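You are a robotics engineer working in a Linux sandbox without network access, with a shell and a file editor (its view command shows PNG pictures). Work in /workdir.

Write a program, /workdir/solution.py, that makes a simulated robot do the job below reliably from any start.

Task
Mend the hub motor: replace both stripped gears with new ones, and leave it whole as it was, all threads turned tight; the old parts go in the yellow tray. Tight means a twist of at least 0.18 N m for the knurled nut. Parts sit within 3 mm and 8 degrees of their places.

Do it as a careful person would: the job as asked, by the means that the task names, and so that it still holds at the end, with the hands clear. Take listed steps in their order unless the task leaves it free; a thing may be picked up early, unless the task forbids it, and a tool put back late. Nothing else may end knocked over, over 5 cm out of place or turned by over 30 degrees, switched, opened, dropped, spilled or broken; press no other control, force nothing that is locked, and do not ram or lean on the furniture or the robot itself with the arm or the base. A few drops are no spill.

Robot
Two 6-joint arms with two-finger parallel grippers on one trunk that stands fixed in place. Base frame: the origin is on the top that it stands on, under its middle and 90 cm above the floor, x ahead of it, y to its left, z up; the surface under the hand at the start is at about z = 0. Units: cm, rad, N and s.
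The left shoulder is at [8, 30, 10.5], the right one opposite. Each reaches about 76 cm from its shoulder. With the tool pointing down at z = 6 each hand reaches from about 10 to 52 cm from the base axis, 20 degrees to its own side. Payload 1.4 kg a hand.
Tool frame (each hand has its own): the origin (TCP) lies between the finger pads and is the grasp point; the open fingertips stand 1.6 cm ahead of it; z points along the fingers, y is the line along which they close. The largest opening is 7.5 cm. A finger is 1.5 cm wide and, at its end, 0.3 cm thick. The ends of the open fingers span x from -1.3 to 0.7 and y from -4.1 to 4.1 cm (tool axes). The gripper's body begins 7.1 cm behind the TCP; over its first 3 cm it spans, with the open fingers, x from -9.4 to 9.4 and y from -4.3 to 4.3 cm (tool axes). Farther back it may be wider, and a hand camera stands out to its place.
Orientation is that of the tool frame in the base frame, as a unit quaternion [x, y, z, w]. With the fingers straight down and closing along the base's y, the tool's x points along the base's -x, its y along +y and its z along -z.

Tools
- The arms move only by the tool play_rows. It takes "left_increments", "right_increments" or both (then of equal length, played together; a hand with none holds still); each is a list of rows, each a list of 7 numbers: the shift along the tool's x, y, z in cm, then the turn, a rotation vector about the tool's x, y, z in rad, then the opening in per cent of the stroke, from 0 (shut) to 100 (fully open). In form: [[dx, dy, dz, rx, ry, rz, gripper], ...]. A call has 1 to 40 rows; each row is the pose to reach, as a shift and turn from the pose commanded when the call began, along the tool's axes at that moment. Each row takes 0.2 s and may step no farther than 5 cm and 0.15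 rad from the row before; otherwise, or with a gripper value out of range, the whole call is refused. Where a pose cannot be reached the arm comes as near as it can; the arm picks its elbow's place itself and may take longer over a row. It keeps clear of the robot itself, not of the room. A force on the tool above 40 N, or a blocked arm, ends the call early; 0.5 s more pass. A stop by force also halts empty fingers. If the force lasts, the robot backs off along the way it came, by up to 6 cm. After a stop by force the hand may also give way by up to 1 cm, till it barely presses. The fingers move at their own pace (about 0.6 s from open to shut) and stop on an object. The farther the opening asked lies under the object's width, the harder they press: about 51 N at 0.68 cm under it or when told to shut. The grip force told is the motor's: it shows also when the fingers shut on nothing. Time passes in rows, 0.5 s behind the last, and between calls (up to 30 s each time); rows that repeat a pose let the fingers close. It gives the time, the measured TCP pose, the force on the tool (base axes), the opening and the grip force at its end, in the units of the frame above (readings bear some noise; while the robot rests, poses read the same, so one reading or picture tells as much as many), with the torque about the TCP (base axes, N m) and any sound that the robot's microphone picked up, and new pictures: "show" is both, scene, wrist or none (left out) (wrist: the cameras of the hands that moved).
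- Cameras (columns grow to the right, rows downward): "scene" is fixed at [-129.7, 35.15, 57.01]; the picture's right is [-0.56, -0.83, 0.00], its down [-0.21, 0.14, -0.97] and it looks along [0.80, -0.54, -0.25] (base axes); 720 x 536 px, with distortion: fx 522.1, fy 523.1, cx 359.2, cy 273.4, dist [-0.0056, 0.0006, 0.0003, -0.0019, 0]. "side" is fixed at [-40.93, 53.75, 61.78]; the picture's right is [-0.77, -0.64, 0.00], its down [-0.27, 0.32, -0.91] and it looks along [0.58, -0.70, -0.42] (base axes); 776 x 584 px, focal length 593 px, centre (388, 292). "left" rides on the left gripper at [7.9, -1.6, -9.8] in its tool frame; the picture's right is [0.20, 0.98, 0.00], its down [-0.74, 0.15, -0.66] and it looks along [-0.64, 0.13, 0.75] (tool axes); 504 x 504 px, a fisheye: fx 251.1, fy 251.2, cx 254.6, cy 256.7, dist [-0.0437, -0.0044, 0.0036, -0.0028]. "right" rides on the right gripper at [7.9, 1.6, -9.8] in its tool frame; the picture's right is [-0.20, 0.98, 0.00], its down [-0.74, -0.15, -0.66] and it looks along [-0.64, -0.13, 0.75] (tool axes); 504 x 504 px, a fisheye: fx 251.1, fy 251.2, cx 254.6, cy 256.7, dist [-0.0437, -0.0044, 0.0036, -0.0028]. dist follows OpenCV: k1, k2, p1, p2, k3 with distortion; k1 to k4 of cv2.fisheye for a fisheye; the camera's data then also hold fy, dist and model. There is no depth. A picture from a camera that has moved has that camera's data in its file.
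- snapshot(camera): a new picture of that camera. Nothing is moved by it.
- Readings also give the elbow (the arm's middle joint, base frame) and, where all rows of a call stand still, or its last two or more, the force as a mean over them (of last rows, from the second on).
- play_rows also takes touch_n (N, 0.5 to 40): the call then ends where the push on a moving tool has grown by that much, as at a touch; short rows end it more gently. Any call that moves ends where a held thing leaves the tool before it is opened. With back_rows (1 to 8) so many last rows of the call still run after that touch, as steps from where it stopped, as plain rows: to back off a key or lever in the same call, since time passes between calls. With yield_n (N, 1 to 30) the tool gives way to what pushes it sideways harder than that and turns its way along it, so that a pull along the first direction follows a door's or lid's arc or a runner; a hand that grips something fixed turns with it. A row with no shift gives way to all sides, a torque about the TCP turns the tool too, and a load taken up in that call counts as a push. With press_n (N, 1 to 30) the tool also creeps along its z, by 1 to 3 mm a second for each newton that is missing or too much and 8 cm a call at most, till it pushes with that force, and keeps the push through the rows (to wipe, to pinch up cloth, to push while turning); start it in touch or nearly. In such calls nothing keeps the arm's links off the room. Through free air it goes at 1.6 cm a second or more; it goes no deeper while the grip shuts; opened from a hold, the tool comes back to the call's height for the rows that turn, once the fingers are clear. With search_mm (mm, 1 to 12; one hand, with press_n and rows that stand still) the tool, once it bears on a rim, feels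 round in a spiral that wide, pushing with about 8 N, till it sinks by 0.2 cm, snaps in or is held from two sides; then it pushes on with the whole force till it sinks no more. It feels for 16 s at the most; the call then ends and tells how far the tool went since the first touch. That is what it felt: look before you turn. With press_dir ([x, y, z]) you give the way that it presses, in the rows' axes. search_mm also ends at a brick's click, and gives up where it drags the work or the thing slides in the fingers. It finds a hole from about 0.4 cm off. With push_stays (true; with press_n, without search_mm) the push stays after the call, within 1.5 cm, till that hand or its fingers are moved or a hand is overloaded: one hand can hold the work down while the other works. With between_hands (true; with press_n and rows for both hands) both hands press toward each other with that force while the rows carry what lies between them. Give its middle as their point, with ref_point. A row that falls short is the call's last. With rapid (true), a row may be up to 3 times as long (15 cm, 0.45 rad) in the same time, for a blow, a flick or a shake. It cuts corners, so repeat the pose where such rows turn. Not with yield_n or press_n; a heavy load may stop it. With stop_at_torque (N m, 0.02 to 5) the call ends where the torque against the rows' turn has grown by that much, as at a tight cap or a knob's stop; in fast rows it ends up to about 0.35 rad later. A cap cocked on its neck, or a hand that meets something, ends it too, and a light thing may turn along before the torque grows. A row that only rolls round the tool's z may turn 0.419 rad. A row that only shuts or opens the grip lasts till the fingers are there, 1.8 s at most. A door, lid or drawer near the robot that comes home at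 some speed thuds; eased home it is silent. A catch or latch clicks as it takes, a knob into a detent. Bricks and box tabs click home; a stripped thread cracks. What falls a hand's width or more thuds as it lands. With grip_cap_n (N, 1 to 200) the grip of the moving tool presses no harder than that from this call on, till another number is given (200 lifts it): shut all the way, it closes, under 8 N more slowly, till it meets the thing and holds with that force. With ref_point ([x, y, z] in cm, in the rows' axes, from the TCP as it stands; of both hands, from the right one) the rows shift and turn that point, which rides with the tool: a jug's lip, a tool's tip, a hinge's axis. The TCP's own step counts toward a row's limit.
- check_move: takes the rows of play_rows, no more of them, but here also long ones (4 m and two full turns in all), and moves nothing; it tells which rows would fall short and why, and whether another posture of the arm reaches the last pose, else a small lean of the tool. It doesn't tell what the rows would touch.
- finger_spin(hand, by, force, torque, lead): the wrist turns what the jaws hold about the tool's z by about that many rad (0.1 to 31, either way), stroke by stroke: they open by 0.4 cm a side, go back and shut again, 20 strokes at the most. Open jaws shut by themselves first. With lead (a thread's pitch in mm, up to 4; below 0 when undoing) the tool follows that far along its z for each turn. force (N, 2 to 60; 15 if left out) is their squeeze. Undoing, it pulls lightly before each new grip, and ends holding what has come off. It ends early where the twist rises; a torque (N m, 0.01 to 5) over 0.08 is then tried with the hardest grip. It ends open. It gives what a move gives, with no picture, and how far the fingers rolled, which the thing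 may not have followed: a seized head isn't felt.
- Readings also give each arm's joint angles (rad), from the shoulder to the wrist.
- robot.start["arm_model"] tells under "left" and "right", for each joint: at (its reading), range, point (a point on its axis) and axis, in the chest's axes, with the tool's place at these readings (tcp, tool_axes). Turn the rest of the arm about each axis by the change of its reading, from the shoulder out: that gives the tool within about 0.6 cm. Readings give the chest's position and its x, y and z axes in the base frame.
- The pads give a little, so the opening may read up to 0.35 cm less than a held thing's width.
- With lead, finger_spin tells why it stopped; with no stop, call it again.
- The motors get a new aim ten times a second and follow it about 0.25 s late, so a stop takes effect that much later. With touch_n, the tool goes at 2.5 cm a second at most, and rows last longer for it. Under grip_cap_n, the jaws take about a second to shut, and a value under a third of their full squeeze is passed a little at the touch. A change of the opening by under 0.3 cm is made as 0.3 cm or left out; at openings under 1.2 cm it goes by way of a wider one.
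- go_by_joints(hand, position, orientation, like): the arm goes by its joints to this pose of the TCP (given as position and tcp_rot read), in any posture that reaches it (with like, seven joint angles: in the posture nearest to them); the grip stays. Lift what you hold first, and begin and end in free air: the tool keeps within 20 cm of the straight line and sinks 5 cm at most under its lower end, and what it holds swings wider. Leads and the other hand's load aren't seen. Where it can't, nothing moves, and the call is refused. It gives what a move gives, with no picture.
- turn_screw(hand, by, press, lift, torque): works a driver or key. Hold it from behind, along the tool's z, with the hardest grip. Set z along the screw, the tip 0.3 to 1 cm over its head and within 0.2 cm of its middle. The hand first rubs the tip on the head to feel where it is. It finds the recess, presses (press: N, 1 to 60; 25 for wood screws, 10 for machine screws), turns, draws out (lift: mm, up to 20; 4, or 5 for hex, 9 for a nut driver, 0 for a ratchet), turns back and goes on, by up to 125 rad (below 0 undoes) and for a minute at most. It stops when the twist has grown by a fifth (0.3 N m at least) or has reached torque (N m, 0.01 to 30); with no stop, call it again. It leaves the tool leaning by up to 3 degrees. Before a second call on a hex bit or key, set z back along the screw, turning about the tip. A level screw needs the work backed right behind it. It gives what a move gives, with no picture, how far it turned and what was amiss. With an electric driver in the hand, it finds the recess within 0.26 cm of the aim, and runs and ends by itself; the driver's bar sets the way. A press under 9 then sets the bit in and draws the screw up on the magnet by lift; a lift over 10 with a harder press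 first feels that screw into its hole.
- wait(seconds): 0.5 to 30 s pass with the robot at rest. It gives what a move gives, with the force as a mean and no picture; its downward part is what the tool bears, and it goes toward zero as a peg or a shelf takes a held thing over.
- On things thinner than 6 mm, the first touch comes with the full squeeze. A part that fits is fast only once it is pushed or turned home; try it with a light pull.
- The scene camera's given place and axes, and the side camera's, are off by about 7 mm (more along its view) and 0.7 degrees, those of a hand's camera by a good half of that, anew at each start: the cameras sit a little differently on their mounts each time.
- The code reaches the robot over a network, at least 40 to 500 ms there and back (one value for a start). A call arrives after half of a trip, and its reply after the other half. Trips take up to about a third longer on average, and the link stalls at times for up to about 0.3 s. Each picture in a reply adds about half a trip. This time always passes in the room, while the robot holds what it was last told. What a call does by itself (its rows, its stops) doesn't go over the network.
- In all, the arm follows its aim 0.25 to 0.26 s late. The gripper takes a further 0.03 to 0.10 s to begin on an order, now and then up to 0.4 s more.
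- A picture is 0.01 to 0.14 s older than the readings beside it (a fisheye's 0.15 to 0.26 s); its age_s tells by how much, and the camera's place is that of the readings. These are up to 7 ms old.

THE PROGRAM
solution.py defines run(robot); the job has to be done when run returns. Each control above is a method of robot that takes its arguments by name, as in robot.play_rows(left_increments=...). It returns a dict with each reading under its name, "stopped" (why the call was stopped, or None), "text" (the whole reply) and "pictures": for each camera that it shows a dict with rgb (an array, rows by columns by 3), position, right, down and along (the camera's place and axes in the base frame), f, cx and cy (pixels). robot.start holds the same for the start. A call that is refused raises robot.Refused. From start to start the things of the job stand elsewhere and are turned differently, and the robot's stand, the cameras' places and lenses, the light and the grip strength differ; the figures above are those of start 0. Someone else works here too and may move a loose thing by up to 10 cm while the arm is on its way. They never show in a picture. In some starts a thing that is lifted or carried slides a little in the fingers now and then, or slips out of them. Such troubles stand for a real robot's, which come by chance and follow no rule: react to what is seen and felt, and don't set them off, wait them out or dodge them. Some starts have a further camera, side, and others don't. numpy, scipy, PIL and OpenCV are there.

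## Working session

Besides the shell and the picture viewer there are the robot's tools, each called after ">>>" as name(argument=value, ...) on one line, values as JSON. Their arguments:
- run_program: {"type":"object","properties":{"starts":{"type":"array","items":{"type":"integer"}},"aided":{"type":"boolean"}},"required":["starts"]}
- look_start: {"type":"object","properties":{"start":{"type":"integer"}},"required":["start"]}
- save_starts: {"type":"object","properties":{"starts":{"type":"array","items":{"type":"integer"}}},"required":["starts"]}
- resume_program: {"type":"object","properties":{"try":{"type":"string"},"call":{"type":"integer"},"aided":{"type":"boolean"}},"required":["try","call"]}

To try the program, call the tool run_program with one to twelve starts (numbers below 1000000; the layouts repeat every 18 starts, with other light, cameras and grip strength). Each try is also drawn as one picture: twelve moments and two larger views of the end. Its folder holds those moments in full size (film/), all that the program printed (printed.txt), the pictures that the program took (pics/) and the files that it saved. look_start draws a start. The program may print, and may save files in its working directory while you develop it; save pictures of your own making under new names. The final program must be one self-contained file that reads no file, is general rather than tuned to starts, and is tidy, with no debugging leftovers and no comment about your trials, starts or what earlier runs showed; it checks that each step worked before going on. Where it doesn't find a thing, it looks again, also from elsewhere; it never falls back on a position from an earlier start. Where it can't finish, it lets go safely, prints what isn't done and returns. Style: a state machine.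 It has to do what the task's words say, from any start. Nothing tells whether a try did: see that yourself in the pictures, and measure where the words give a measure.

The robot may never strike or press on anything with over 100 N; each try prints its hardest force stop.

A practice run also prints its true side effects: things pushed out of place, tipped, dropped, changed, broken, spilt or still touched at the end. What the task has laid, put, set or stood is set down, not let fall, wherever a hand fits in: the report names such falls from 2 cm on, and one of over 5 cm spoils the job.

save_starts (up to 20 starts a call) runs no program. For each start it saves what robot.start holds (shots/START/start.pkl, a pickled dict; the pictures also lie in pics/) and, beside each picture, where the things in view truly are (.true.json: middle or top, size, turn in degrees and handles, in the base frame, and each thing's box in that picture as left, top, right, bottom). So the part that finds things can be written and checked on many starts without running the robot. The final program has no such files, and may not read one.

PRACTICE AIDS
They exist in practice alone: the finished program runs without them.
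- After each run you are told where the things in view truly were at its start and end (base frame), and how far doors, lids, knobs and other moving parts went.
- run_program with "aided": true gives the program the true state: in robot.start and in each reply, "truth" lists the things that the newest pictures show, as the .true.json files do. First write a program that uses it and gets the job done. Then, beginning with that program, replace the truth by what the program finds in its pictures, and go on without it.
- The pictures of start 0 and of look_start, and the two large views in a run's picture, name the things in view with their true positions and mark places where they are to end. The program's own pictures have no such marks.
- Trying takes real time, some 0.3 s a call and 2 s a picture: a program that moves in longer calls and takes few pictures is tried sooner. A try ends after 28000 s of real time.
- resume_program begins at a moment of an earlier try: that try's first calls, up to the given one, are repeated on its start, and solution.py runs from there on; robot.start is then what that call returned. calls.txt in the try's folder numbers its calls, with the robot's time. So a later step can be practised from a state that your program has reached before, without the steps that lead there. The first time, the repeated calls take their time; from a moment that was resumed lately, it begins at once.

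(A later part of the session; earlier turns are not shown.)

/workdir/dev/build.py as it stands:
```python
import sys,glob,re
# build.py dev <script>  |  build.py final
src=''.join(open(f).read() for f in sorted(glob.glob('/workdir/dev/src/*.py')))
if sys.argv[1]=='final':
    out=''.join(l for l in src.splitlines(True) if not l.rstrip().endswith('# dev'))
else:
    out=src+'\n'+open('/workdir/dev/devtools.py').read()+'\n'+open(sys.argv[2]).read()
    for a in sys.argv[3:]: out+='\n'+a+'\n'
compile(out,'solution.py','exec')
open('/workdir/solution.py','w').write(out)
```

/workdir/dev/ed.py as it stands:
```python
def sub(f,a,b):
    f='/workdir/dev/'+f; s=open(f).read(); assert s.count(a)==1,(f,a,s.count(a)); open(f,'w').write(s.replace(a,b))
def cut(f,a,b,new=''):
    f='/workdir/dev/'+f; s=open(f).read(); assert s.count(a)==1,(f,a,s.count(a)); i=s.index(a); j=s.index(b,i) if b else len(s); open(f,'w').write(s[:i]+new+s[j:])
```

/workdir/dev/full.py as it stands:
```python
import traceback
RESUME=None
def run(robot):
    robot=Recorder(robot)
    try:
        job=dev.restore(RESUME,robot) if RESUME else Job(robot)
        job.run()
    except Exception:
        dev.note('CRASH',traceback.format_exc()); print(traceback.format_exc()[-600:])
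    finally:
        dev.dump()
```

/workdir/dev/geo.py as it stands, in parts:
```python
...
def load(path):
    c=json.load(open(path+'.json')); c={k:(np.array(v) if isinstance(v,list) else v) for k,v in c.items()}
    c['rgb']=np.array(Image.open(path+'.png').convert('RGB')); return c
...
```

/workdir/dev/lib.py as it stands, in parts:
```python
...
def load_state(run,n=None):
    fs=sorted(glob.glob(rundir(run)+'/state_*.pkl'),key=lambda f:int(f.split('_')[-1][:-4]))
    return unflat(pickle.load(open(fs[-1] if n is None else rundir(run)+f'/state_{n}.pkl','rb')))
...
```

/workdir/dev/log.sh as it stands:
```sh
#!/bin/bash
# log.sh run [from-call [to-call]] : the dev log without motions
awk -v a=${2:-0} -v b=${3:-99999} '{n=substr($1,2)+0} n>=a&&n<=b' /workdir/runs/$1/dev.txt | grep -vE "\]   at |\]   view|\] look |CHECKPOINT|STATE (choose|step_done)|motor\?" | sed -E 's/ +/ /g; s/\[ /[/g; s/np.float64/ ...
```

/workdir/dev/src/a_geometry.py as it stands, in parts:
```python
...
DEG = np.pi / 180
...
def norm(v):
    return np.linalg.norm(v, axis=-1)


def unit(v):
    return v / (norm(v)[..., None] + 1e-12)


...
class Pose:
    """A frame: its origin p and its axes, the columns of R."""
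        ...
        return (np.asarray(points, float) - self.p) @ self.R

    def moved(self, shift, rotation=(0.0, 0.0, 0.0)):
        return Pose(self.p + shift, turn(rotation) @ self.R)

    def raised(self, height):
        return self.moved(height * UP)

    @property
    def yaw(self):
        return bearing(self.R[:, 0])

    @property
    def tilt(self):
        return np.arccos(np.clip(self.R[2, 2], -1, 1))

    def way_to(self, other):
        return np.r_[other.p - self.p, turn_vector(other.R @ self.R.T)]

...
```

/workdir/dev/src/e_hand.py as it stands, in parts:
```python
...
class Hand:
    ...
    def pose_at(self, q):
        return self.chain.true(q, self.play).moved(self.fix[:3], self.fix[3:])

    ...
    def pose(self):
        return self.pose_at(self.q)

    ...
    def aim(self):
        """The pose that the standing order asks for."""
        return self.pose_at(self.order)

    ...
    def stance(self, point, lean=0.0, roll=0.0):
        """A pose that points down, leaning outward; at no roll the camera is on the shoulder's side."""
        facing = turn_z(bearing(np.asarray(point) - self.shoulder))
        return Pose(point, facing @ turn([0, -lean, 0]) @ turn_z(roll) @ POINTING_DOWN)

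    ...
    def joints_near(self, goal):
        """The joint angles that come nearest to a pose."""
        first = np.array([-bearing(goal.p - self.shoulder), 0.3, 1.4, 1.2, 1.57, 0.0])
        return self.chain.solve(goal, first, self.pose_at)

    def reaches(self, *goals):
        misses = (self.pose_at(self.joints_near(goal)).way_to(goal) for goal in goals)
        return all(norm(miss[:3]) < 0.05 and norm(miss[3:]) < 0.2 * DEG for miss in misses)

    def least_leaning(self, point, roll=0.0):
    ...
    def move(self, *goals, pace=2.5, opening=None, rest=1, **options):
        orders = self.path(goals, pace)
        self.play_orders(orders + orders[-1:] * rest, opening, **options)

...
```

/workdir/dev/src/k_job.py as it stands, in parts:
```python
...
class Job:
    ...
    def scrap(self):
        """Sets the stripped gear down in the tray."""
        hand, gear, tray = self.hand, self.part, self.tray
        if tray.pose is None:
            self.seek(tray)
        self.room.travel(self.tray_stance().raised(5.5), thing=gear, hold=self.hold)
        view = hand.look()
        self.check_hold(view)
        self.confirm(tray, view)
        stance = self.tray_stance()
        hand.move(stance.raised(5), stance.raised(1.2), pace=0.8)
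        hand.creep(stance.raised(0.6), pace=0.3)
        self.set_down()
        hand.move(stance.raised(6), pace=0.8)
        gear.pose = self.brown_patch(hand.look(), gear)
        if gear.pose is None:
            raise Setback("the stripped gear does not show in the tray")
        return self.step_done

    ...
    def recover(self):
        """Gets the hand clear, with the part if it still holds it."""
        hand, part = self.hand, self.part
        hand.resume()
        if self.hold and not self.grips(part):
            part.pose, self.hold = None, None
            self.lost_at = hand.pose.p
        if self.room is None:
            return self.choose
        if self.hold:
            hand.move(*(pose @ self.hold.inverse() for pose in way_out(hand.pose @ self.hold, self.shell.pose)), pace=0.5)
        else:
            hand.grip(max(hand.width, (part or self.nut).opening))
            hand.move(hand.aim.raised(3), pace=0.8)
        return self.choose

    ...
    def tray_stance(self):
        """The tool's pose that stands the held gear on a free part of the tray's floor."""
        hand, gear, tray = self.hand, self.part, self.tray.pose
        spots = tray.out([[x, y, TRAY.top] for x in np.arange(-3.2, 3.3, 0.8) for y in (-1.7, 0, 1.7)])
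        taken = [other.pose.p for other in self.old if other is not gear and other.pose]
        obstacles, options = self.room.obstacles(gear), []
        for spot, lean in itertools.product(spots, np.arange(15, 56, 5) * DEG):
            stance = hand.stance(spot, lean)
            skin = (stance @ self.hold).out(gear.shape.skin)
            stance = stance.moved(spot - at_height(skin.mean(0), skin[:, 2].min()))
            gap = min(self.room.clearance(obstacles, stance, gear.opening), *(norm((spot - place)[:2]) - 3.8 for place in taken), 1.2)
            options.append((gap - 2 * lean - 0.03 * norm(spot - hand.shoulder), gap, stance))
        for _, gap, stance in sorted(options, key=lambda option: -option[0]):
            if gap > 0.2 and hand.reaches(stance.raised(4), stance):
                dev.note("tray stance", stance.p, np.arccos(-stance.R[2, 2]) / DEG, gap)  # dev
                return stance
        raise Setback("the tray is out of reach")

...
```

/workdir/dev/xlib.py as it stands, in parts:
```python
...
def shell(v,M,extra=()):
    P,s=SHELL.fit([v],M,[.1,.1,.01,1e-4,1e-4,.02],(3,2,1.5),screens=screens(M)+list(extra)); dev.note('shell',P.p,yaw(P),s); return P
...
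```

```bash
cd /workdir/dev && cat src/f_calibrate.py src/c_map.py
```

```text
# ---------------------------------------------------------------- calibration

# A finger's outline as the camera sees it, in tool axes, y counted outward from the pad.
FINGER = np.array([[-3.26, 0.12, -1.69], [-1.81, 0.02, -0.06], [-0.49, 0.02, 1.40], [0.68, 0.02, 1.36],
                   [0.61, 0.28, 1.26], [0.64, 0.74, -1.39], [0.65, 1.53, -3.32]])
FINGER_ROOT = np.array([[-5.0, 0.0, -5.0], [-5.0, 0.0, -8.0], [0.9, 0.0, -7.2], [0.7, 2.3, -7.2], [0.7, 2.3, -5.0]])
TIP = 1.45


def finger_outline(width):
    """Points on the outlines of both fingers, and the directions along and out of them."""
    points, along, outward = [], [], []
    for side in (-1, 1):
        corners = (FINGER + [0, width / 2, 0]) * [1, side, 1]
        for k, count in enumerate((8, 4, 3, 1, 8, 8)):
            edge = corners[k + 1] - corners[k]
            points += [corners[k] + edge * (n + 1) / (count + 1) for n in range(count)]
            along += [unit(edge)] * count
            outward += [[0.8, 0, 0.6] if k == 3 else [0, side * np.sign(k - 3), 0]] * count
    return np.array(points), np.array(along), np.array(outward, float)


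def gripper_shadow(view, mount, margin=3):
    """The pixels that the gripper covers."""
    shadow = np.zeros(view.rgb.shape[:2], np.uint8)
    for side in (-1, 1):
        corners = (np.r_[FINGER, FINGER_ROOT] + [0, view.width / 2, 0]) * [1, side, 1]
        for piece in (corners[1:6], corners[[0, 1, 5, 6]], corners[[0, 6, 7, 8, 9, 10, 11]]):
            cv2.fillConvexPoly(shadow, cv2.convexHull(view.pixels(mount.into(piece)).round().astype(np.int32)), 1)
    for body in ([[x, y, z] for x in (-6, 0.6) for y in (-4.3, 0, 4.3) for z in (-7.2, -9.8)],
                 [[x, y, z] for x in (-7, -2) for y in (-3, 3) for z in (-10, -20)]):
        cv2.fillConvexPoly(shadow, cv2.convexHull(view.pixels(mount.into(body)).round().astype(np.int32)), 1)
    return cv2.dilate(shadow, np.ones((2 * margin + 1,) * 2, np.uint8)) > 0


def mount_by_fingers(views, mount):
    """Shifts and rolls the camera's mount till the open fingers show where they are."""
    bright = np.percentile([view.rgb.max(2) for view in views], 75, axis=0)
    image = cv2.GaussianBlur(np.log(bright + 10).astype(np.float32), (0, 0), 1.5)
    view, steps = views[0], np.arange(-1.8, 1.81, 0.1)
    points, _, outward = finger_outline(view.width)
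    shifts = np.stack(np.meshgrid(steps, steps, steps[::2]), -1).reshape(-1, 1, 3)
    outside, inside = (view.colours(view.pixels(mount.into(points + k * outward) - shifts), image) for k in (0.12, -0.12))
    mount = mount.moved(mount.R @ shifts[(outside - inside).mean(1).argmax(), 0])

    def outline(x, view):
        points, along, outward = finger_outline(view.width)
        moved = mount.moved(x[:3], [0, 0, x[3]])
        return moved.into(points), along @ moved.R, outward @ moved.R, np.ones(len(points), bool), -np.ones(len(points))

    x, share, _ = fit_outline(views, outline, [0.5, 0.5, 0.5, 0.01], (4, 3, 2, 1.5))
    if share < 0.5:
        raise Setback("the fingers' outline was not found")
    return mount.moved(x[:3], [0, 0, x[3]])


def fit_chain(chain, views, mount):
    """Fits the chain's errors to the views' poses, and the mount's turn about the fingertips; gives the mount."""
    tips = Pose([0.3, 0.0, 1.0])
    spread = np.r_[chain.SPREAD, 0.007, 0.007]

    def parts(x):
        e = x * spread
        return chain.USUAL + e[:-2], tips.moved(0, [*e[-2:], 0]) @ tips.inverse() @ mount

    def residuals(x):
        errors, moved = parts(x)
        return np.ravel([(chain.true(view.q, view.play, errors) @ moved).way_to(view.pose) / np.repeat([0.025, 0.001], 3)
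                         for view in views])

    x = gauss_newton(residuals, gauss_newton(residuals, 0 * spread, 3), 3, 3)
    dev.note("chain rms", residuals(x).reshape(-1, 6).std(0), "errors", np.degrees(parts(x)[0][:6]), "mount", (x * spread)[24:])  # dev
    if residuals(x).std() > 3:
        raise Setback("the pictures do not agree with the arm's readings")
    chain.errors, mount = parts(x)
    return mount


COVER_FACE = 5.42     # radius of the cover's flat top
NUT_OVER_FACE = 2.9   # height of the nut's middle over it
FACE_HEIGHT = 9.2     # rough height of it over the bench


def blobs(mask, least):
    """The pixels (column, row) of each patch of the mask, largest first."""
    count, labels, stats, _ = cv2.connectedComponentsWithStats(mask.astype(np.uint8))
    return [np.argwhere(labels == k)[:, ::-1] for k in sorted(range(1, count), key=lambda k: -stats[k, 4])
            if stats[k, 4] >= least]


def fit_face(views, guess, spread, reaches):
    """Fits the rim of the cover's flat top: gives its shift, lean and growth, and the share of it that was seen."""
    angles = np.arange(60) * np.pi / 30

    def outline(x, view):
        axes = view.pose.R.T @ turn([x[3], x[4], 0])
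        outward = heading(angles) @ axes.T
        points = view.pose.into(guess + x[:3]) + outward * COVER_FACE * (1 + x[5])
        return points, heading(angles + np.pi / 2) @ axes.T, outward, np.ones(60, bool), np.ones(60)

    return fit_outline(views, outline, spread, reaches)


def spot_motor(view):
    """The middle of the cover's top, found as a wide pale disc under a red nut; None if there is none."""
    r, g, b = np.moveaxis(cv2.GaussianBlur(view.rgb, (0, 0), 1).astype(float), 2, 0)
    best, most = None, 36
    for patch in blobs((r > 1.9 * np.maximum(g, b)) & (r > 50), 120)[:8]:
        for height in (-1.5, 0, 1.5):
            nut = view.on_level(patch.mean(0), FACE_HEIGHT + NUT_OVER_FACE + height)
            area = len(patch) * (norm(nut - view.pose.p) / view.focal[0]) ** 2
            if 4 < area < 13:
                x, _, count = fit_face([view], nut - NUT_OVER_FACE * UP, [0.5, 0.5, 0.5, 0.04, 0.04, 0.001], (10, 7, 4, 3, 2))
                dev.note("motor?", nut, area, count, x[:3])  # dev
                if count > most and norm(x[:3]) < 3.5:
                    best, most = nut - NUT_OVER_FACE * UP + x[:3], count
    return best


def find_motor(hand):
    for swing in (-40, -15, -60, 15, 45, -30):
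        hand.move(hand.stance(at_height(hand.shoulder + 32 * heading(swing * DEG), 22), 22 * DEG, 10 * DEG))
        face = spot_motor(hand.look())
        if face is not None:
            return face
    raise GiveUp("the motor was not found")


def calibrate(hand, face):
    """Looks at the motor from all round and corrects the hand's readings by it; gives the cover's top and the views."""
    tour = [((0, 0, 19), 14, -45), ((0, 0, 17.5), 11, 20), ((0, 0, 18.5), 12, 85), ((-4, -8, 17.5), 13, 40),
            ((-8, 4, 18), 6, 30), ((-9, 12, 13), 0, 55), ((2, 16, 12), 0, -25), ((-5, 26, 12), 0, -45),
            ((-3, 32, 14), 5, 30), ((-4, 24, 14), 0, 5), ((-6, 15, 17), 25, -10), ((-5, 8, 17), 8, -20)]
    views = []
    for (x, y, z), lean, roll in tour:
        hand.move(hand.stance([face[0] + x, face[1] + y, z], lean * DEG, roll * DEG), rest=2)
        views.append(hand.look())
    mount = mount_by_fingers(views, hand.mount)
    for view in views:
        view.hidden = gripper_shadow(view, mount)
    room = FeatureMap(views)
    for view in views[1], views[0], views[2], views[4]:
        guess = spot_motor(view)
        if guess is not None:
            x, share, _ = fit_face(views, guess, [1, 1, 1, 0.03, 0.03, 0.01], (12, 8, 5, 3, 2, 2))
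            dev.note("face", guess + x[:3], np.degrees(x[3:5]), x[5], share, "map", len(room.points), room.support)  # dev
            if share > 0.6:
                break
    else:
        raise Setback("the motor's cover could not be measured")
    face = guess + x[:3]
    room.reframe(views, face, turn([x[3], x[4], 0]).T, 1 / (1 + x[5]))
    for view in views:
        view.hidden = np.zeros_like(view.hidden)
    firm = [view for view, support in zip(views, room.support) if support >= 30]
    if len(firm) < 8:
        raise Setback("too few of the pictures can be placed")
    for _ in range(2):
        mount = fit_chain(hand.chain, firm, mount_by_fingers(views, mount))
    for view in views:
        view.hidden = gripper_shadow(view, mount)
        if view not in firm:
            view.pose = hand.chain.true(view.q, view.play) @ mount
    hand.mount, hand.map = mount, room
    return face, views


# ---------------------------------------------------------------- a map of the room's features

def features(view):
    """SIFT points of a view and their descriptors, scaled so that a dot product tells their likeness."""
    grey = cv2.cvtColor(view.rgb, cv2.COLOR_RGB2GRAY)
    sift = cv2.SIFT_create(contrastThreshold=0.022, enable_precise_upscale=True)
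    keys, descriptors = sift.detectAndCompute(grey, None)
    if descriptors is None:
        return np.zeros((0, 2)), np.zeros((0, 128), np.float32)
    uv = np.array([key.pt for key in keys])
    keep = view.shows(uv) & (np.array([key.size for key in keys]) < 14)
    return uv[keep], np.sqrt(descriptors / descriptors.sum(1, keepdims=True))[keep]


def best_pairs(likeness, allowed, ratio):
    """Rows and columns that choose each other, clearly, among the allowed pairs."""
    score = np.where(allowed, likeness, 0)
    if min(score.shape) < 2:
        return np.zeros(0, int), np.zeros(0, int)
    columns = score.argmax(1)
    second, first = np.partition(score, -2, 1)[:, -2:].T
    rows = np.arange(len(columns))
    good = (score.argmax(0)[columns] == rows) & (first > 0.86) & (1 - first < ratio * (1 - second))
    return rows[good], columns[good]


def pose_slopes(view, pose, points):
    """Pixels of the points, and their derivatives by the points and by a shift and turn of the camera."""
    local = pose.into(points)
    by_point = view.slopes(local) @ pose.R.T
    return view.pixels(local), by_point, np.concatenate([-by_point, np.cross(by_point, (points - pose.p)[:, None])], 2)


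class FeatureMap:
    """Feature points in space, from a bundle adjustment that also corrects the poses of the given views."""

    def __init__(self, views):
        found = [features(view) for view in views]
        for gate, ratio, softness in ((0.05, 0.55, (4, 3, 2, 1.5, 1, 1, 0.7, 0.7)), (0.005, 0.7, (1, 0.7, 0.5, 0.5, 0.5))):
            self.points, owner, index, uv, descriptors = self._tracks(views, found, gate, ratio)
            for soft in softness:
                error, firmness = self._adjust(views, owner, index, uv, soft)
        good = (error < 1.0) & (np.bincount(index, error < 1.0)[index] >= 2)
        self.support = np.bincount(owner[good], minlength=len(views))
        self.index, self.descriptors = index[good], descriptors[good]
        self.covariance = 0.3 ** 2 * np.linalg.inv(firmness)

    @staticmethod
    def _tracks(views, found, gate, ratio):
        """Chains matching features through the views and gives each chain a first place."""
        rays = [view.rays(uv) for view, (uv, _) in zip(views, found)]
        chains = {}
        for i, a in enumerate(views):
            for j, b in enumerate(views[:i]):
                base = b.pose.p - a.pose.p
                if norm(base) < 2:
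                    continue
                allowed = np.abs(unit(np.cross(base, rays[i])) @ rays[j].T) < gate
                allowed &= (rays[i] @ unit(base))[:, None] > rays[j] @ unit(base) - gate
                for m, n in zip(*best_pairs(found[i][1] @ found[j][1].T, allowed, ratio)):
                    one, other = chains.get((i, m), {i: m}), chains.get((j, n), {j: n})
                    if not one.keys() & other.keys():
                        joined = {**one, **other}
                        chains.update({key: joined for key in joined.items()})
        depths = np.geomspace(8, 500, 60)
        points, sightings = [], []
        for chain in {id(chain): chain for chain in chains.values() if len(chain) >= 3}.values():
            eyes = np.array([views[i].pose.p for i in chain])
            towards = np.array([rays[i][m] for i, m in chain.items()])
            places = eyes[0] + depths[:, None] * towards[0]
            misfit = norm(unit(places[:, None] - eyes) - towards).mean(1)
            if misfit.min() < gate + 0.01:
                sightings += [(i, len(points), m) for i, m in chain.items()]
                points.append(places[misfit.argmin()])
        if len(points) < 60:
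            raise Setback("too few features to correct the arm's readings by")
        owner, index, _ = np.array(sightings).T
        return (np.array(points), owner, index, np.array([found[i][0][m] for i, _, m in sightings]),
                np.array([found[i][1][m] for i, _, m in sightings]))

    def _adjust(self, views, owner, index, uv, soft):
        """One robust step of the bundle adjustment."""
        n, m = len(views), len(self.points)
        cameras, camera_pull = np.zeros((n, 6, n, 6)), np.zeros((n, 6))
        firmness, point_pull = np.tile(np.eye(3) * 1e-6, (m, 1, 1)), np.zeros((m, 3))
        link, error = np.zeros((m, n, 6, 3)), np.zeros(len(uv))
        prior = np.array([0.1] * 3 + [1.0] * 3)
        for i, view in enumerate(views):
            mine = owner == i
            k = index[mine]
            pixels, by_point, by_pose = pose_slopes(view, view.pose, self.points[k])
            r = pixels - uv[mine]
            error[mine] = norm(r)
            w = 1 / (1 + (norm(r) / soft) ** 2)
            cameras[i, :, i] = np.einsum("k,kai,kaj->ij", w, by_pose, by_pose) + np.diag(prior)
            camera_pull[i] = np.einsum("k,kai,ka->i", w, by_pose, r) + prior * view.told.way_to(view.pose)
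            firmness[k] += np.einsum("k,kai,kaj->kij", w, by_point, by_point)
            point_pull[k] += np.einsum("k,kai,ka->ki", w, by_point, r)
            link[k, i] = np.einsum("k,kai,kaj->kij", w, by_pose, by_point)
        link = link.reshape(m, 6 * n, 3)
        loose = np.linalg.inv(firmness)
        gain = link @ loose
        reduced = cameras.reshape(6 * n, 6 * n) - np.tensordot(gain, link, ([0, 2], [0, 2]))
        step = -np.linalg.solve(reduced, camera_pull.ravel() - np.einsum("kij,kj->i", gain, point_pull))
        shift = -np.einsum("kij,kj->ki", loose, point_pull + step @ link)
        most = 0.3 * norm(self.points - views[0].pose.p)
        self.points += shift * np.minimum(1, most / (norm(shift) + 1e-9))[:, None]
        for view, way in zip(views, step.reshape(n, 6)):
            view.pose = view.pose.moved(way[:3], way[3:])
        return error, firmness

    def reframe(self, views, pivot, rotation, scale):
        """Turns and scales the map and its views about a point."""
        self.points = pivot + scale * (self.points - pivot) @ rotation.T
        self.covariance = rotation @ self.covariance @ rotation.T
        for view in views:
            view.pose = Pose(pivot + scale * rotation @ (view.pose.p - pivot), rotation @ view.pose.R)

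    def locate(self, view, spread):
        """Corrects view.pose, good to about spread (shifts, turns), by the map; tells how many points agreed."""
        uv, descriptors = features(view)
        expected = view.project(self.points)[self.index]
        near = np.abs(uv[:, None] - expected).max(2) < 10
        rows, columns = best_pairs(descriptors @ self.descriptors.T, near, 1.01)
        if len(rows) < 12:
            return 0
        uv, index = uv[rows], self.index[columns]
        pose, prior = view.pose, np.repeat(spread, 3) ** -2.0
        for soft in (12, 6, 3, 2, 2):
            pixels, by_point, by_pose = pose_slopes(view, pose, self.points[index])
            trust = np.linalg.inv(by_point @ self.covariance[index] @ by_point.transpose(0, 2, 1) + 0.3 ** 2 * np.eye(2))
            r = pixels - uv
            misfit = np.einsum("ka,kab,kb->k", r, trust, r)
            weighted = (trust @ by_pose) / (1 + misfit / soft ** 2)[:, None, None]
            way = -np.linalg.solve(np.einsum("kai,kaj->ij", weighted, by_pose) + np.diag(prior),
                                   np.einsum("kai,ka->i", weighted, r) + prior * view.pose.way_to(pose))
            pose = pose.moved(way[:3], way[3:])
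        agreed = int((misfit < 9).sum())
        if agreed >= 12:
            view.pose = pose
        return agreed
```

```bash
cd /workdir/dev && cat > /tmp/p.py <<'E'
from ed import *
sub('src/a_geometry.py','''    @property
    def yaw(self):''','''    def backed(self, way):
        """Drawn back along its own z."""
        return self.moved(-way * self.R[:, 2])

    @property
    def yaw(self):''')
sub('src/k_job.py','''        hand.move(stance.raised(6), pace=0.8)
        gear.pose = self.brown_patch''','''        hand.move(hand.aim.backed(6), pace=0.8)
        gear.pose = self.brown_patch''')
sub('src/k_job.py','''            if gap > 0.2 and hand.reaches(stance.raised(4), stance):''','''            farther = stance.moved(0.8 * unit(stance.p - hand.shoulder))
            if gap > 0.2 and hand.reaches(farther.raised(5.5), farther):''')
sub('src/k_job.py','''            hand.move(hand.aim.raised(3), pace=0.8)''','''            hand.move(hand.aim.backed(3), pace=0.8)''')
E
python /tmp/p.py && cat > /tmp/t.py <<'E'
from lib import *
j=load_state('024_start0',201)
print(j.tray.pose, j.hold and j.hold.p, j.part and j.part.name)
j.tray.pose=Pose([36.2,-21.1,1.2]+ (j.shell.pose.p-[31.8,6.3,0]))
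print(j.shell.pose.p)
j.part=j.old[0]
t=time.time(); s=j.tray_stance(); print(time.time()-t, s.p, j.hand.joints_near(s), j.hand.chain.limits)
E
cp /tmp/t.py t.py; python t.py
```

```text
Traceback (most recent call last):
  File "/tmp/p.py", line 1, in <module>
    from ed import *
ModuleNotFoundError: No module named 'ed'
cp: cannot stat '/tmp/t.py': No such file or directory
python3.13: can't open file '/workdir/dev/t.py': [Errno 2] No such file or directory
```

```bash
cd /workdir/dev && PYTHONPATH=. python /tmp/p.py && cat > t.py <<'E'
from lib import *
j=load_state('024_start0',201)
print(j.tray.pose, j.hold and j.hold.p, j.part and j.part.name)
j.tray.pose=Pose([36.2,-21.1,1.2]+ (j.shell.pose.p-[31.8,6.3,0]))
print(j.shell.pose.p)
j.part=j.old[0]
t=time.time(); s=j.tray_stance(); print(time.time()-t, s.p, j.hand.joints_near(s), j.hand.chain.limits)
E
python t.py; ./log.sh 024_start0 | tail -40
```

```text
None [ 0.17 -0.03  2.63] stripped gear
[32.04  6.36 -0.41]
tray stance [ 33.77 -18.8    4.28] 29.99999999999999 1.138456011983835
1.461458444595337 [ 33.77 -18.8    4.28] [1.04 0.87 0.91 0.84 1.52 0.02] [[-2.58  3.02]
 [-1.54  2.06]
 [ 0.03  3.05]
 [-1.54  1.54]
 [ 0.03  3.11]
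 [-2.06  2.06]]
[191 0s] STATE approach stripped gear scrap
[191 0s] grasp stripped gear 0.727 lean 0.0 rolls 63.871 None
[191 0s] travel 15 0 0.166 [(0.48900949401711175), (0.43476490412343843)]
[193 432s] motor motor [-0.81 0.51 -0. ] -89.635 0.618
[193 432s] confirm stripped gear [0. 0. 0.] 51.793 1.0 0.38
[193 432s] STATE take stripped gear scrap
[195 435s] motor motor [0.99 -0.48 -0. ] -89.499 0.609
[195 435s] confirm stripped gear [0. 0. 0.] 51.929 1.0 0.42
[201 446s] hold stripped gear [0.62 -0.56 0.04 0.4 -0.46 0.36] 0.545 pad [0.08 -0.02 1.72]
[201 446s] STATE scrap stripped gear scrap
[201 446s] travel 18 0 0.516 [(0.6260956019555656), (14.758378300686292)]
[203 452s] travel 0 0 8.914 [(14.752025400087804), (10.914017489787122)]
[205 455s] travel 0 0 1.255 [(10.951384515000576), (3.255483273289057)]
[207 458s] spot yellow tray [37.28 -21.39 1.09] [36.9 -21.14 0.59] 0.0 0.619 1.074
[207 458s] tray stance [36.59 -18.21 4.08] 30.0 1.2
[207 458s] travel 0 0 0.645 [(3.2822878767212162), (4.095726847842489)]
[209 468s] hold stripped gear [0.41 0.16 0. -0.3 0.58 -1.42] 0.545 pad [0.1 -0.04 1.73]
[209 468s] confirm yellow tray [2.49 0.2 -0. ] 90.736 0.718 1.043
[209 468s] tray stance [36.82 -18.22 4.09] 30.0 1.2
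[213 477s] set down [37.41 -19.14 1.74] 26.304 -0.415
[215 479s] SETBACK a pose is out of reach
[215 479s] STATE recover stripped gear scrap
[216 480s] SETBACK a pose is out of reach
[216 480s] STATE recover stripped gear scrap
[217 482s] SETBACK a pose is out of reach
[217 482s] STATE recover stripped gear scrap
[218 483s] SETBACK a pose is out of reach
[218 483s] STATE recover stripped gear scrap
[219 484s] SETBACK a pose is out of reach
[219 484s] STATE recover stripped gear scrap
[220 485s] SETBACK a pose is out of reach
[220 485s] STATE recover stripped gear scrap
[221 486s] SETBACK a pose is out of reach
[221 486s] STATE give_up stripped gear scrap
[222 488s] travel 21 0 0.057 [(0.03093305092078591), (7.800469885065162)]
```

```bash
cd /workdir/dev && cat > t.py <<'E'
from lib import *
j=load_state('024_start0',201)
h=j.hand
for p in ([36.82,-18.22,4.09],[33.77,-18.8,4.28]):
  for lean in (30,35,40):
    s=h.stance(np.array(p),lean*DEG)
    for z in (-1,0,2,4,6,8):
        q=h.joints_near(s.raised(z)); print(p,lean,z,q,h.pose_at(q).way_to(s.raised(z))[:3])
E
python t.py; grep -E "^\[21[2-7]" /workdir/runs/024_start0/dev.txt | cut -c1-170
```

```text
[36.82, -18.22, 4.09] 30 -1 [0.99 0.94 0.83 0.85 1.52 0.02] [ 0.  0. -0.]
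[36.82, -18.22, 4.09] 30 0 [0.99 0.94 0.79 0.89 1.52 0.02] [ 0.  0. -0.]
[36.82, -18.22, 4.09] 30 2 [0.99 0.96 0.67 0.99 1.52 0.02] [ 0.  0. -0.]
[36.82, -18.22, 4.09] 30 4 [0.99 1.01 0.5  1.12 1.52 0.02] [ 0. -0. -0.]
[36.82, -18.22, 4.09] 30 6 [0.99 1.27 0.05 1.46 1.52 0.02] [ 1.42 -2.23  4.68]
[36.82, -18.22, 4.09] 30 8 [0.99 0.89 0.6  1.13 1.52 0.02] [ 1.05 -1.59  1.04]
[36.82, -18.22, 4.09] 35 -1 [0.99 0.83 1.07 0.64 1.52 0.02] [ 0.  0. -0.]
[36.82, -18.22, 4.09] 35 0 [0.99 0.82 1.04 0.68 1.52 0.02] [ 0.  0. -0.]
[36.82, -18.22, 4.09] 35 2 [0.99 0.82 0.96 0.75 1.52 0.02] [ 0. -0. -0.]
[36.82, -18.22, 4.09] 35 4 [0.99 0.83 0.87 0.84 1.52 0.02] [ 0. -0. -0.]
[36.82, -18.22, 4.09] 35 6 [0.99 0.85 0.75 0.94 1.52 0.02] [ 0. -0. -0.]
[36.82, -18.22, 4.09] 35 8 [0.99 0.89 0.59 1.06 1.52 0.02] [ 0.  0. -0.]
[36.82, -18.22, 4.09] 40 -1 [0.99 0.74 1.25 0.45 1.52 0.03] [ 0.  0. -0.]
[36.82, -18.22, 4.09] 40 0 [0.99 0.74 1.23 0.49 1.52 0.03] [ 0.  0. -0.]
[36.82, -18.22, 4.09] 40 2 [0.99 0.72 1.17 0.56 1.52 0.02] [ 0.  0. -0.]
[36.82, -18.22, 4.09] 40 4 [0.99 0.72 1.1  0.63 1.52 0.02] [ 0. -0. -0.]
[36.82, -18.22, 4.09] 40 6 [0.99 0.72 1.01 0.71 1.52 0.02] [ 0. -0. -0.]
[36.82, -18.22, 4.09] 40 8 [0.99 0.73 0.91 0.8  1.52 0.02] [ 0.  0. -0.]
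[33.77, -18.8, 4.28] 30 -1 [1.04 0.87 0.95 0.8  1.52 0.02] [ 0.  0. -0.]
[33.77, -18.8, 4.28] 30 0 [1.04 0.87 0.91 0.84 1.52 0.02] [ 0. -0. -0.]
[33.77, -18.8, 4.28] 30 2 [1.04 0.88 0.82 0.93 1.52 0.02] [ 0. -0. -0.]
[33.77, -18.8, 4.28] 30 4 [1.04 0.9  0.7  1.03 1.52 0.02] [ 0.  0. -0.]
[33.77, -18.8, 4.28] 30 6 [1.04 0.95 0.51 1.16 1.52 0.02] [ 0. -0. -0.]
[33.77, -18.8, 4.28] 30 8 [1.04 1.21 0.05 1.49 1.52 0.02] [ 1.04 -1.85  4.  ]
[33.77, -18.8, 4.28] 35 -1 [1.04 0.77 1.16 0.6  1.52 0.02] [ 0.  0. -0.]
[33.77, -18.8, 4.28] 35 0 [1.04 0.76 1.13 0.64 1.52 0.02] [ 0. -0. -0.]
[33.77, -18.8, 4.28] 35 2 [1.04 0.76 1.06 0.72 1.52 0.02] [ 0. -0. -0.]
[33.77, -18.8, 4.28] 35 4 [1.04 0.76 0.98 0.8  1.52 0.02] [ 0.  0. -0.]
[33.77, -18.8, 4.28] 35 6 [1.04 0.77 0.87 0.89 1.52 0.02] [ 0.  0. -0.]
[33.77, -18.8, 4.28] 35 8 [1.04 0.8  0.74 0.99 1.52 0.02] [ 0. -0. -0.]
[33.77, -18.8, 4.28] 40 -1 [1.04 0.69 1.33 0.42 1.52 0.03] [ 0.  0. -0.]
[33.77, -18.8, 4.28] 40 0 [1.04 0.69 1.3  0.46 1.52 0.03] [ 0.  0. -0.]
[33.77, -18.8, 4.28] 40 2 [1.04 0.67 1.25 0.53 1.52 0.02] [ 0.  0. -0.]
[33.77, -18.8, 4.28] 40 4 [1.04 0.66 1.18 0.6  1.52 0.02] [ 0. -0. -0.]
[33.77, -18.8, 4.28] 40 6 [1.04 0.66 1.1  0.68 1.52 0.02] [ 0. -0. -0.]
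[33.77, -18.8, 4.28] 40 8 [1.04 0.67 1.01 0.77 1.52 0.02] [ 0.  0. -0.]
[212 475s]   at [ 36.91 -18.29   4.24] lag [0.98 0.03 1.32] [-0.1 -0.3  0.2] F [ 1.8 -2.5  1. ] Tz 0.0 w 1.87 29.7  
[213 477s]   at [ 36.89 -18.31   4.19] lag [ 0.99 -0.09  4.23] [-0.3 -0.3  0.1] F [-1.8  4.   0. ] Tz -0.01 w 1.87 29.9  
[213 477s] set down [ 37.41 -19.14   1.74] 26.304 -0.415
[214 478s]   at [ 36.86 -18.25   4.3 ] lag [0.58 0.47 1.19] [-0.1 -0.1  0.1] F [-2.4  3.5 -0.9] Tz 0.04 w 1.87 30.3  
[215 479s]   at [ 36.82 -18.16   3.85] lag [ 0.09  1.29 -3.33] [0.3 0.  0.2] F [ 1.7 -2.2 -0.4] Tz -0.03 w 3.17 0.1  
[215 479s] SETBACK a pose is out of reach
[215 479s] STATE recover stripped gear scrap
[216 480s]   at [ 36.82 -18.16   3.85] lag [ 0.09  1.29 -3.33] [0.3 0.  0.2] F [ 1.1 -2.4  0.9] Tz 0.02 w 3.17 0.0  
[216 480s] SETBACK a pose is out of reach
[216 480s] STATE recover stripped gear scrap
[217 482s]   at [ 36.82 -18.16   3.85] lag [ 0.04  1.29 -3.33] [0.3 0.  0.2] F [ 1.1 -3.3 -0.2] Tz -0.05 w 3.17 0.0  
[217 482s] SETBACK a pose is out of reach
[217 482s] STATE recover stripped gear scrap
```

```bash
cd /workdir/dev && cat > p.py <<'E'
from ed import *
sub('src/k_job.py','''            farther = stance.moved(0.8 * unit(stance.p - hand.shoulder))
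            if gap > 0.2 and hand.reaches(farther.raised(5.5), farther):''','''            if gap > 0.2 and hand.reaches(stance.raised(5.5), stance):''')
sub('src/e_hand.py','''        misses = (self.pose_at(self.joints_near(goal)).way_to(goal) for goal in goals)
        return all(norm(miss[:3]) < 0.05 and norm(miss[3:]) < 0.2 * DEG for miss in misses)
''','''        """Whether the tool can take these poses with the elbow still bent."""
        for goal in goals:
            q = self.joints_near(goal)
            miss = self.pose_at(q).way_to(goal)
            if norm(miss[:3]) > 0.05 or norm(miss[3:]) > 0.2 * DEG or q[2] < 0.55:
                return False
        return True
''')
E
python p.py && python build.py dev full.py && echo ok
```

```text
ok
```

>>> run_program(starts=[0])

```text
start 0: the program ran to its end; ended at 557 s after 242 calls; force stops 0; side effects: none; picture: runs/025_start0/film.png
truly, at the start (base frame, cm): planet gear middle [23.5, 15.0, 2.2], turned -175.0 degrees; planet gear middle [38.1, 15.9, 2.2], turned 86.0 degrees; motor cover middle [31.8, 6.3, 8.6], turned -90.0 degrees; seal spacer middle [31.8, 6.3, 10.9], turned -90.0 degrees; knurled nut middle [31.8, 6.3, 11.9], turned -90.0 degrees; yellow tray top [36.2, -21.1, 1.6], turned -90.0 degrees; scrap tray middle [36.2, -21.1, 2.7], turned -90.0 degrees; crimp press sliding table middle [54.0, -36.0, 3.8], slid to 12.0 (shut 0.0, open 12.0); wheel hub bearing middle [32.0, -47.0, 4.1], slid to 0.0 (shut 0.0, open 0.7); wheel hub middle [32.0, -47.0, 1.9], turned 0.0 degrees; motor shell middle [31.8, 6.3, 7.3], turned -90.0 degrees; programmer speed limit dial middle [59.5, -12.2, 6.6], turned to 0.0 degrees (shut 0.0, open 120.0); crimp press ram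 middle [66.5, -36.0, 16.7], slid to -0.0 (shut 0.0, open 3.6); pack charger mode dial middle [58.8, 25.3, 7.4], turned to 0.0 degrees (shut 0.0, open 120.0); wheel hub bearing middle [26.0, -56.0, 4.1], slid to 0.0 (shut 0.0, open 0.7); wheel hub middle [26.0, -56.0, 1.9], turned 0.0 degrees
truly, at the end (base frame, cm): planet gear middle [31.8, 3.3, 6.4], turned -90.0 degrees; planet gear middle [23.5, 15.0, 2.2], turned -175.0 degrees; planet gear middle [38.1, 15.9, 2.2], turned 86.0 degrees; gear retainer middle [39.5, 40.1, 0.6], turned -67.0 degrees; motor cover middle [32.9, 52.5, 1.8], turned -13.0 degrees; seal spacer middle [29.0, 41.0, 0.5], turned -19.0 degrees; knurled nut middle [32.1, 34.0, 0.6], turned -110.0 degrees; stripped gear middle [20.5, 50.7, 1.0], turned 146.0 degrees; stripped gear middle [29.3, 7.7, 6.4], turned -38.0 degrees; yellow tray top [36.2, -21.1, 1.6], turned -90.0 degrees; scrap tray middle [36.2, -21.1, 2.7], turned -90.0 degrees; crimp press sliding table middle [54.0, -36.0, 3.8], slid to 12.0 (shut 0.0, open 12.0); wheel hub bearing middle [32.0, -47.0, 4.1], slid to 0.0 (shut 0.0, open 0.7); wheel hub middle [32.0, -47.0, 1.9], turned 0.0 degrees; motor shell middle [31.8, 6.3, 7.3], turned -90.0 degrees; programmer speed limit dial middle [59.5, -12.2, 6.6], turned to 0.0 degrees (shut 0.0, open 120.0)
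truly, parts that move: crimp press sliding table slides from 0 (shut) to 120 (open) mm: 120 at the start, 120 to 120 on the way, 120 at the end; wheel hub bearing slides from 0 (shut) to 7 (open) mm: 0 at the start, 0 to 0 on the way, 0 at the end; programmer speed limit dial turns from 0 (shut) to 120 (open) degrees: 0 at the start, 0 to 0 on the way, 0 at the end; crimp press ram slides from 0 (shut) to 36 (open) mm: -0 at the start, -0 to -0 on the way, -0 at the end; pack charger mode dial turns from 0 (shut) to 120 (open) degrees: 0 at the start, 0 to 0 on the way, 0 at the end; load tester load button slides from 0 (shut) to 3 (open) mm: -0 at the start, -0 to -0 on the way, -0 at the end; crimp press lever turns from 0 (shut) to 75 (open) degrees: -0 at the start, -0 to -0 on the way, -0 at the end; service bench left top drawer slides from 0 (shut) to 368 (open) mm: 0 at the start, 0 to 0 on the way, 0 at the end
Setback: no clear way was found
Setback: no clear way was found
Setback: no clear way was found
Setback: no clear way was found
Setback: no clear way was found
Setback: no clear way was found
Setback: no clear way was found
Not done: scrap the stripped gear, scrap the stripped gear, mount the new gear, mount the new gear, mount the retainer, mount the cover, mount the spacer, mount the nut, tighten, review.
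```

```bash
cd /workdir/dev && ./log.sh 025_start0 150 | head -70
```

```text
[155 362s] hold cover [0.4 0.5 0.85 0.06 0.35 -0. ] 0.854 pad [0.04 -0.03 3.37]
[155 362s] STATE park cover park
[155 362s] travel 21 5 0.8 [(0.8905072607778912), (2.7999999999999927)]
[157 370s] hold cover [-0.11 0.2 0.2 -0.32 -0.08 0. ] 0.786 pad [0.03 -0.02 3.39]
[162 377s] set down [32.65 52.49 -0.48] 0.627 -0.419
[166 382s] confirm cover [0.61 -0.17 0. ] 77.71 0.754 0.29
[166 382s] STATE approach retainer park
[166 382s] grasp retainer 0.684 lean 8.0 rolls 4.744 None
[166 382s] travel 0 5 0.194 [(3.589296977907492), (1.938552748100406)]
[168 390s] motor motor [-0.63 -0.44 -0. ] -0.0 0.574
[168 390s] confirm retainer [-0.2 0.79 0. ] 30.337 0.598 0.279
[168 390s] STATE take retainer park
[170 393s] motor motor [0.17 0.69 -0. ] -0.0 0.482
[170 393s] confirm retainer [-0.08 -0.67 -0. ] 29.845 0.542 0.743
[176 404s] hold retainer [0.12 0.1 0.74 -0.29 -0.14 0.71] 0.588 pad [-0. 0. 1.08]
[176 404s] STATE park retainer park
[176 404s] travel 18 5 0.734 [(0.9843016470936695), (2.799999999999999)]
[178 412s] hold retainer [-0.04 -0.11 0.15 0.58 0.54 -1.42] 0.635 pad [-0.02 0.01 1.1 ]
[183 419s] set down [39.49 40.26 -0.44] 0.339 -0.419
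[187 424s] confirm retainer [0.12 0.13 0. ] 54.088 0.722 0.784
[187 424s] STATE inspect inspect
[187 424s] travel 12 5 0.2 [(3.745671158592968), (0.35673732908131706)]
[189 432s] travel 0 0 0.2 [(1.3383871599541048), (1.2950643025464619)]
[191 435s] inspect [31.95 6.37 -0.42] 30.806 0.494 [((33.8), (0.65)), ((147.5), (0.64)), ((-89.4), (0.66))] -89.363 [1.11 0.43 0.44 3.32 0.4 3.27] [1, 2]
[191 435s] STATE approach stripped gear scrap
[191 435s] grasp stripped gear 0.726 lean 0.0 rolls 63.947 None
[191 435s] travel 15 0 0.164 [(0.4889634634483799), (0.4295316730433338)]
[193 442s] motor motor [-0.59 0.34 -0. ] -89.533 0.614
[193 442s] confirm stripped gear [0. 0. 0.] 51.895 1.0 0.41
[193 442s] STATE take stripped gear scrap
[195 444s] motor motor [0.49 -0.14 -0. ] -89.525 0.619
[195 444s] confirm stripped gear [0. 0. 0.] 51.903 1.0 0.492
[201 455s] hold stripped gear [0.06 -0.34 0.01 0.28 -0.8 -0.67] 0.674 pad [0.01 0.02 1.75]
[201 455s] STATE scrap stripped gear scrap
[201 455s] travel 0 0 0.567 [(0.5734714541290762), (7.4167332504430465)]
[203 460s] travel 0 0 5.417 [(7.44001521070447), (7.4167332504430465)]
[205 462s] travel 0 0 5.397 [(7.3988135910120505), (7.41673325044305)]
[207 464s] spot yellow tray [55.24 51.37 2.28] [56.8 50.3 2.36] 0.0 0.474 1.339
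[207 464s] travel 0 0 1.452 [(7.388361853218106), (12.0759035346997)]
[209 473s] travel 0 0 8.417 [(11.879932312131071), (10.416733250443048)]
[211 476s] travel 0 0 2.589 [(10.381467575292312), (4.588692268261414)]
[213 479s] travel 0 0 3.101 [(4.618314525635049), (7.416733250443048)]
[215 481s] travel 0 0 0.972 [(7.440199270258933), (2.972136233765166)]
[217 484s] travel 0 0 1.856 [(2.977305170209926), (7.416733250443054)]
[219 487s] travel 0 0 6.4 [(7.485049697997093), (12.737511757384334)]
[221 490s] travel 0 0 6.417 [(12.72142414419846), (8.416733250443045)]
[223 492s] spot yellow tray [59.24 53.12 1.08] [59.84 52.56 -0.29] 0.0 0.416 1.38
[223 492s] spot yellow tray [37.49 -22.63 2.28] [36.86 -21.2 0.59] 0.001 0.606 1.03
[223 492s] tray stance [36.45 -18.1 4.05] 35.0 1.2
[223 492s] travel 21 5 -4.447 [(8.398890511042547), (4.18700216713613)]
[223 492s] SETBACK no clear way was found
[223 492s] STATE recover stripped gear scrap
[224 506s] STATE scrap stripped gear scrap
[224 506s] tray stance [36.45 -18.1 4.05] 35.0 1.2
[224 506s] travel 21 5 -3.768 [(7.429654954166887), (4.18700216713613)]
[224 506s] SETBACK no clear way was found
[224 506s] STATE recover stripped gear scrap
[225 511s] STATE scrap stripped gear scrap
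[225 511s] tray stance [36.45 -18.1 4.05] 35.0 1.2
[225 511s] travel 21 5 -2.696 [(6.163977629032797), (4.18700216713613)]
[225 511s] SETBACK no clear way was found
[225 511s] STATE recover stripped gear scrap
[226 516s] STATE scrap stripped gear scrap
[226 516s] tray stance [36.45 -18.1 4.05] 35.0 1.2
[226 516s] travel 21 5 -2.412 [(5.3128169807543575), (4.18700216713613)]
[226 516s] SETBACK no clear way was found
[226 516s] STATE recover stripped gear scrap
[227 521s] STATE scrap stripped gear scrap
[227 521s] tray stance [36.45 -18.1 4.05] 35.0 1.2
[227 521s] travel 21 5 -2.344 [(4.868176295924881), (4.18700216713613)]
```

```bash
cd /workdir/dev && ./log.sh 025_start0 0 30; ls /workdir/shots | head -30; python - <<'E'
import pickle,glob
for k in range(18):
    try:
        s=pickle.load(open(f'/workdir/shots/{k}/start.pkl','rb')); print(k,s['left_position'],s['right_position'],s['chest position'],list(s['pictures']))
    except Exception as e: print(k,e)
E
```

```text
[0 0s] STATE survey survey
[27 39s] face [31.99 6.37 8.78] [-1.17 1.55] -0.006 0.846 map 489 [121 222 106 159 167 78 131 108 57 122 226 175]
[27 39s] chain rms [1.19 1.5 0.63 0.45 0.69 2.1 ] errors [0.11 0.08 0.06 -1.02 1.92 -0.21] mount [-0.08 0.2 0.12 -0.01 -0. ]
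[27 39s] chain rms [1.16 1.51 0.63 0.44 0.69 2.1 ] errors [0.11 0.08 0.03 -0.99 1.92 -1.22] mount [-0.05 0.15 0.11 -0. -0. ]
[27 39s] spot yellow tray [59.24 52.87 1.08] [58.43 54.08 -0.35] 0.0 0.514 0.839
[27 39s] spot yellow tray [37.24 -20.63 1.08] [39.53 -21.72 -1.6 ] 0.0 0.342 1.155
[27 39s] spot new gear [38.49 16.12 1.78] [38.21 16.02 0.86] 1.416 0.789 0.288
[27 39s] spot new gear [23.74 14.87 1.78] [23.65 14.99 0.86] 0.667 0.733 0.321
[27 39s] STATE approach nut park
[27 39s] STATE unscrew nut park
[27 39s] nut lean 2.0
[27 39s] travel 15 0 0.2 [(7.299252304083665), (0.9133648856662715)]
[29 64s] motor cover [0.12 0.05 -0. ] -0.0 0.846
0
1
10
11
12
13
14
15
16
17
2
3
4
5
6
7
8
9
0 [30.48, 29.71, 13.28] [39.83, -29.69, 12.17] [-0.01, -0.01, 10.5] ['scene', 'right', 'left', 'side']
1 [30.56, 29.65, 12.63] [39.61, -29.65, 12.75] [-0.01, -0.01, 10.51] ['scene', 'right', 'left', 'side']
2 [30.51, 29.66, 11.94] [39.6, -29.7, 12.26] [-0.01, 0.0, 10.51] ['scene', 'right', 'left', 'side']
3 [30.52, 29.69, 12.09] [39.74, -29.63, 12.17] [0.0, -0.01, 10.48] ['scene', 'right', 'left', 'side']
4 [30.72, 29.7, 11.9] [39.71, -29.65, 12.22] [0.01, -0.0, 10.51] ['scene', 'right', 'left', 'side']
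5 [30.37, 29.73, 14.31] [39.74, -29.64, 12.21] [-0.0, -0.0, 10.5] ['scene', 'right', 'left', 'side']
6 [30.49, 29.69, 12.89] [39.71, -29.62, 12.18] [0.01, 0.01, 10.49] ['scene', 'right', 'left', 'side']
7 [30.53, 29.66, 12.32] [39.66, -29.65, 12.2] [-0.02, -0.01, 10.49] ['scene', 'right', 'left', 'side']
8 [30.42, 29.68, 13.38] [39.72, -29.63, 12.16] [0.0, -0.02, 10.51] ['scene', 'right', 'left', 'side']
9 [30.63, 29.67, 11.82] [39.57, -29.62, 12.22] [-0.02, 0.02, 10.49] ['scene', 'right', 'left', 'side']
10 [30.46, 29.7, 12.63] [39.82, -29.62, 12.18] [-0.01, 0.01, 10.49] ['scene', 'right', 'left', 'side']
11 [30.3, 29.68, 14.15] [39.61, -29.65, 12.23] [0.0, 0.01, 10.49] ['scene', 'right', 'left', 'side']
12 [30.57, 29.62, 12.03] [39.69, -29.69, 12.21] [-0.01, 0.01, 10.5] ['scene', 'right', 'left', 'side']
13 [30.55, 29.66, 12.11] [39.73, -29.66, 12.18] [-0.01, 0.02, 10.5] ['scene', 'right', 'left', 'side']
14 [30.5, 29.72, 12.69] [39.69, -29.65, 12.15] [0.02, 0.02, 10.5] ['scene', 'right', 'left', 'side']
15 [30.65, 29.69, 11.9] [39.67, -29.62, 12.24] [-0.01, 0.01, 10.49] ['scene', 'right', 'left', 'side']
16 [30.52, 29.64, 12.17] [39.64, -29.64, 12.18] [0.0, -0.0, 10.49] ['scene', 'right', 'left', 'side']
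17 [30.5, 29.66, 12.72] [39.82, -29.6, 12.25] [-0.0, -0.0, 10.5] ['scene', 'right', 'left', 'side']
```

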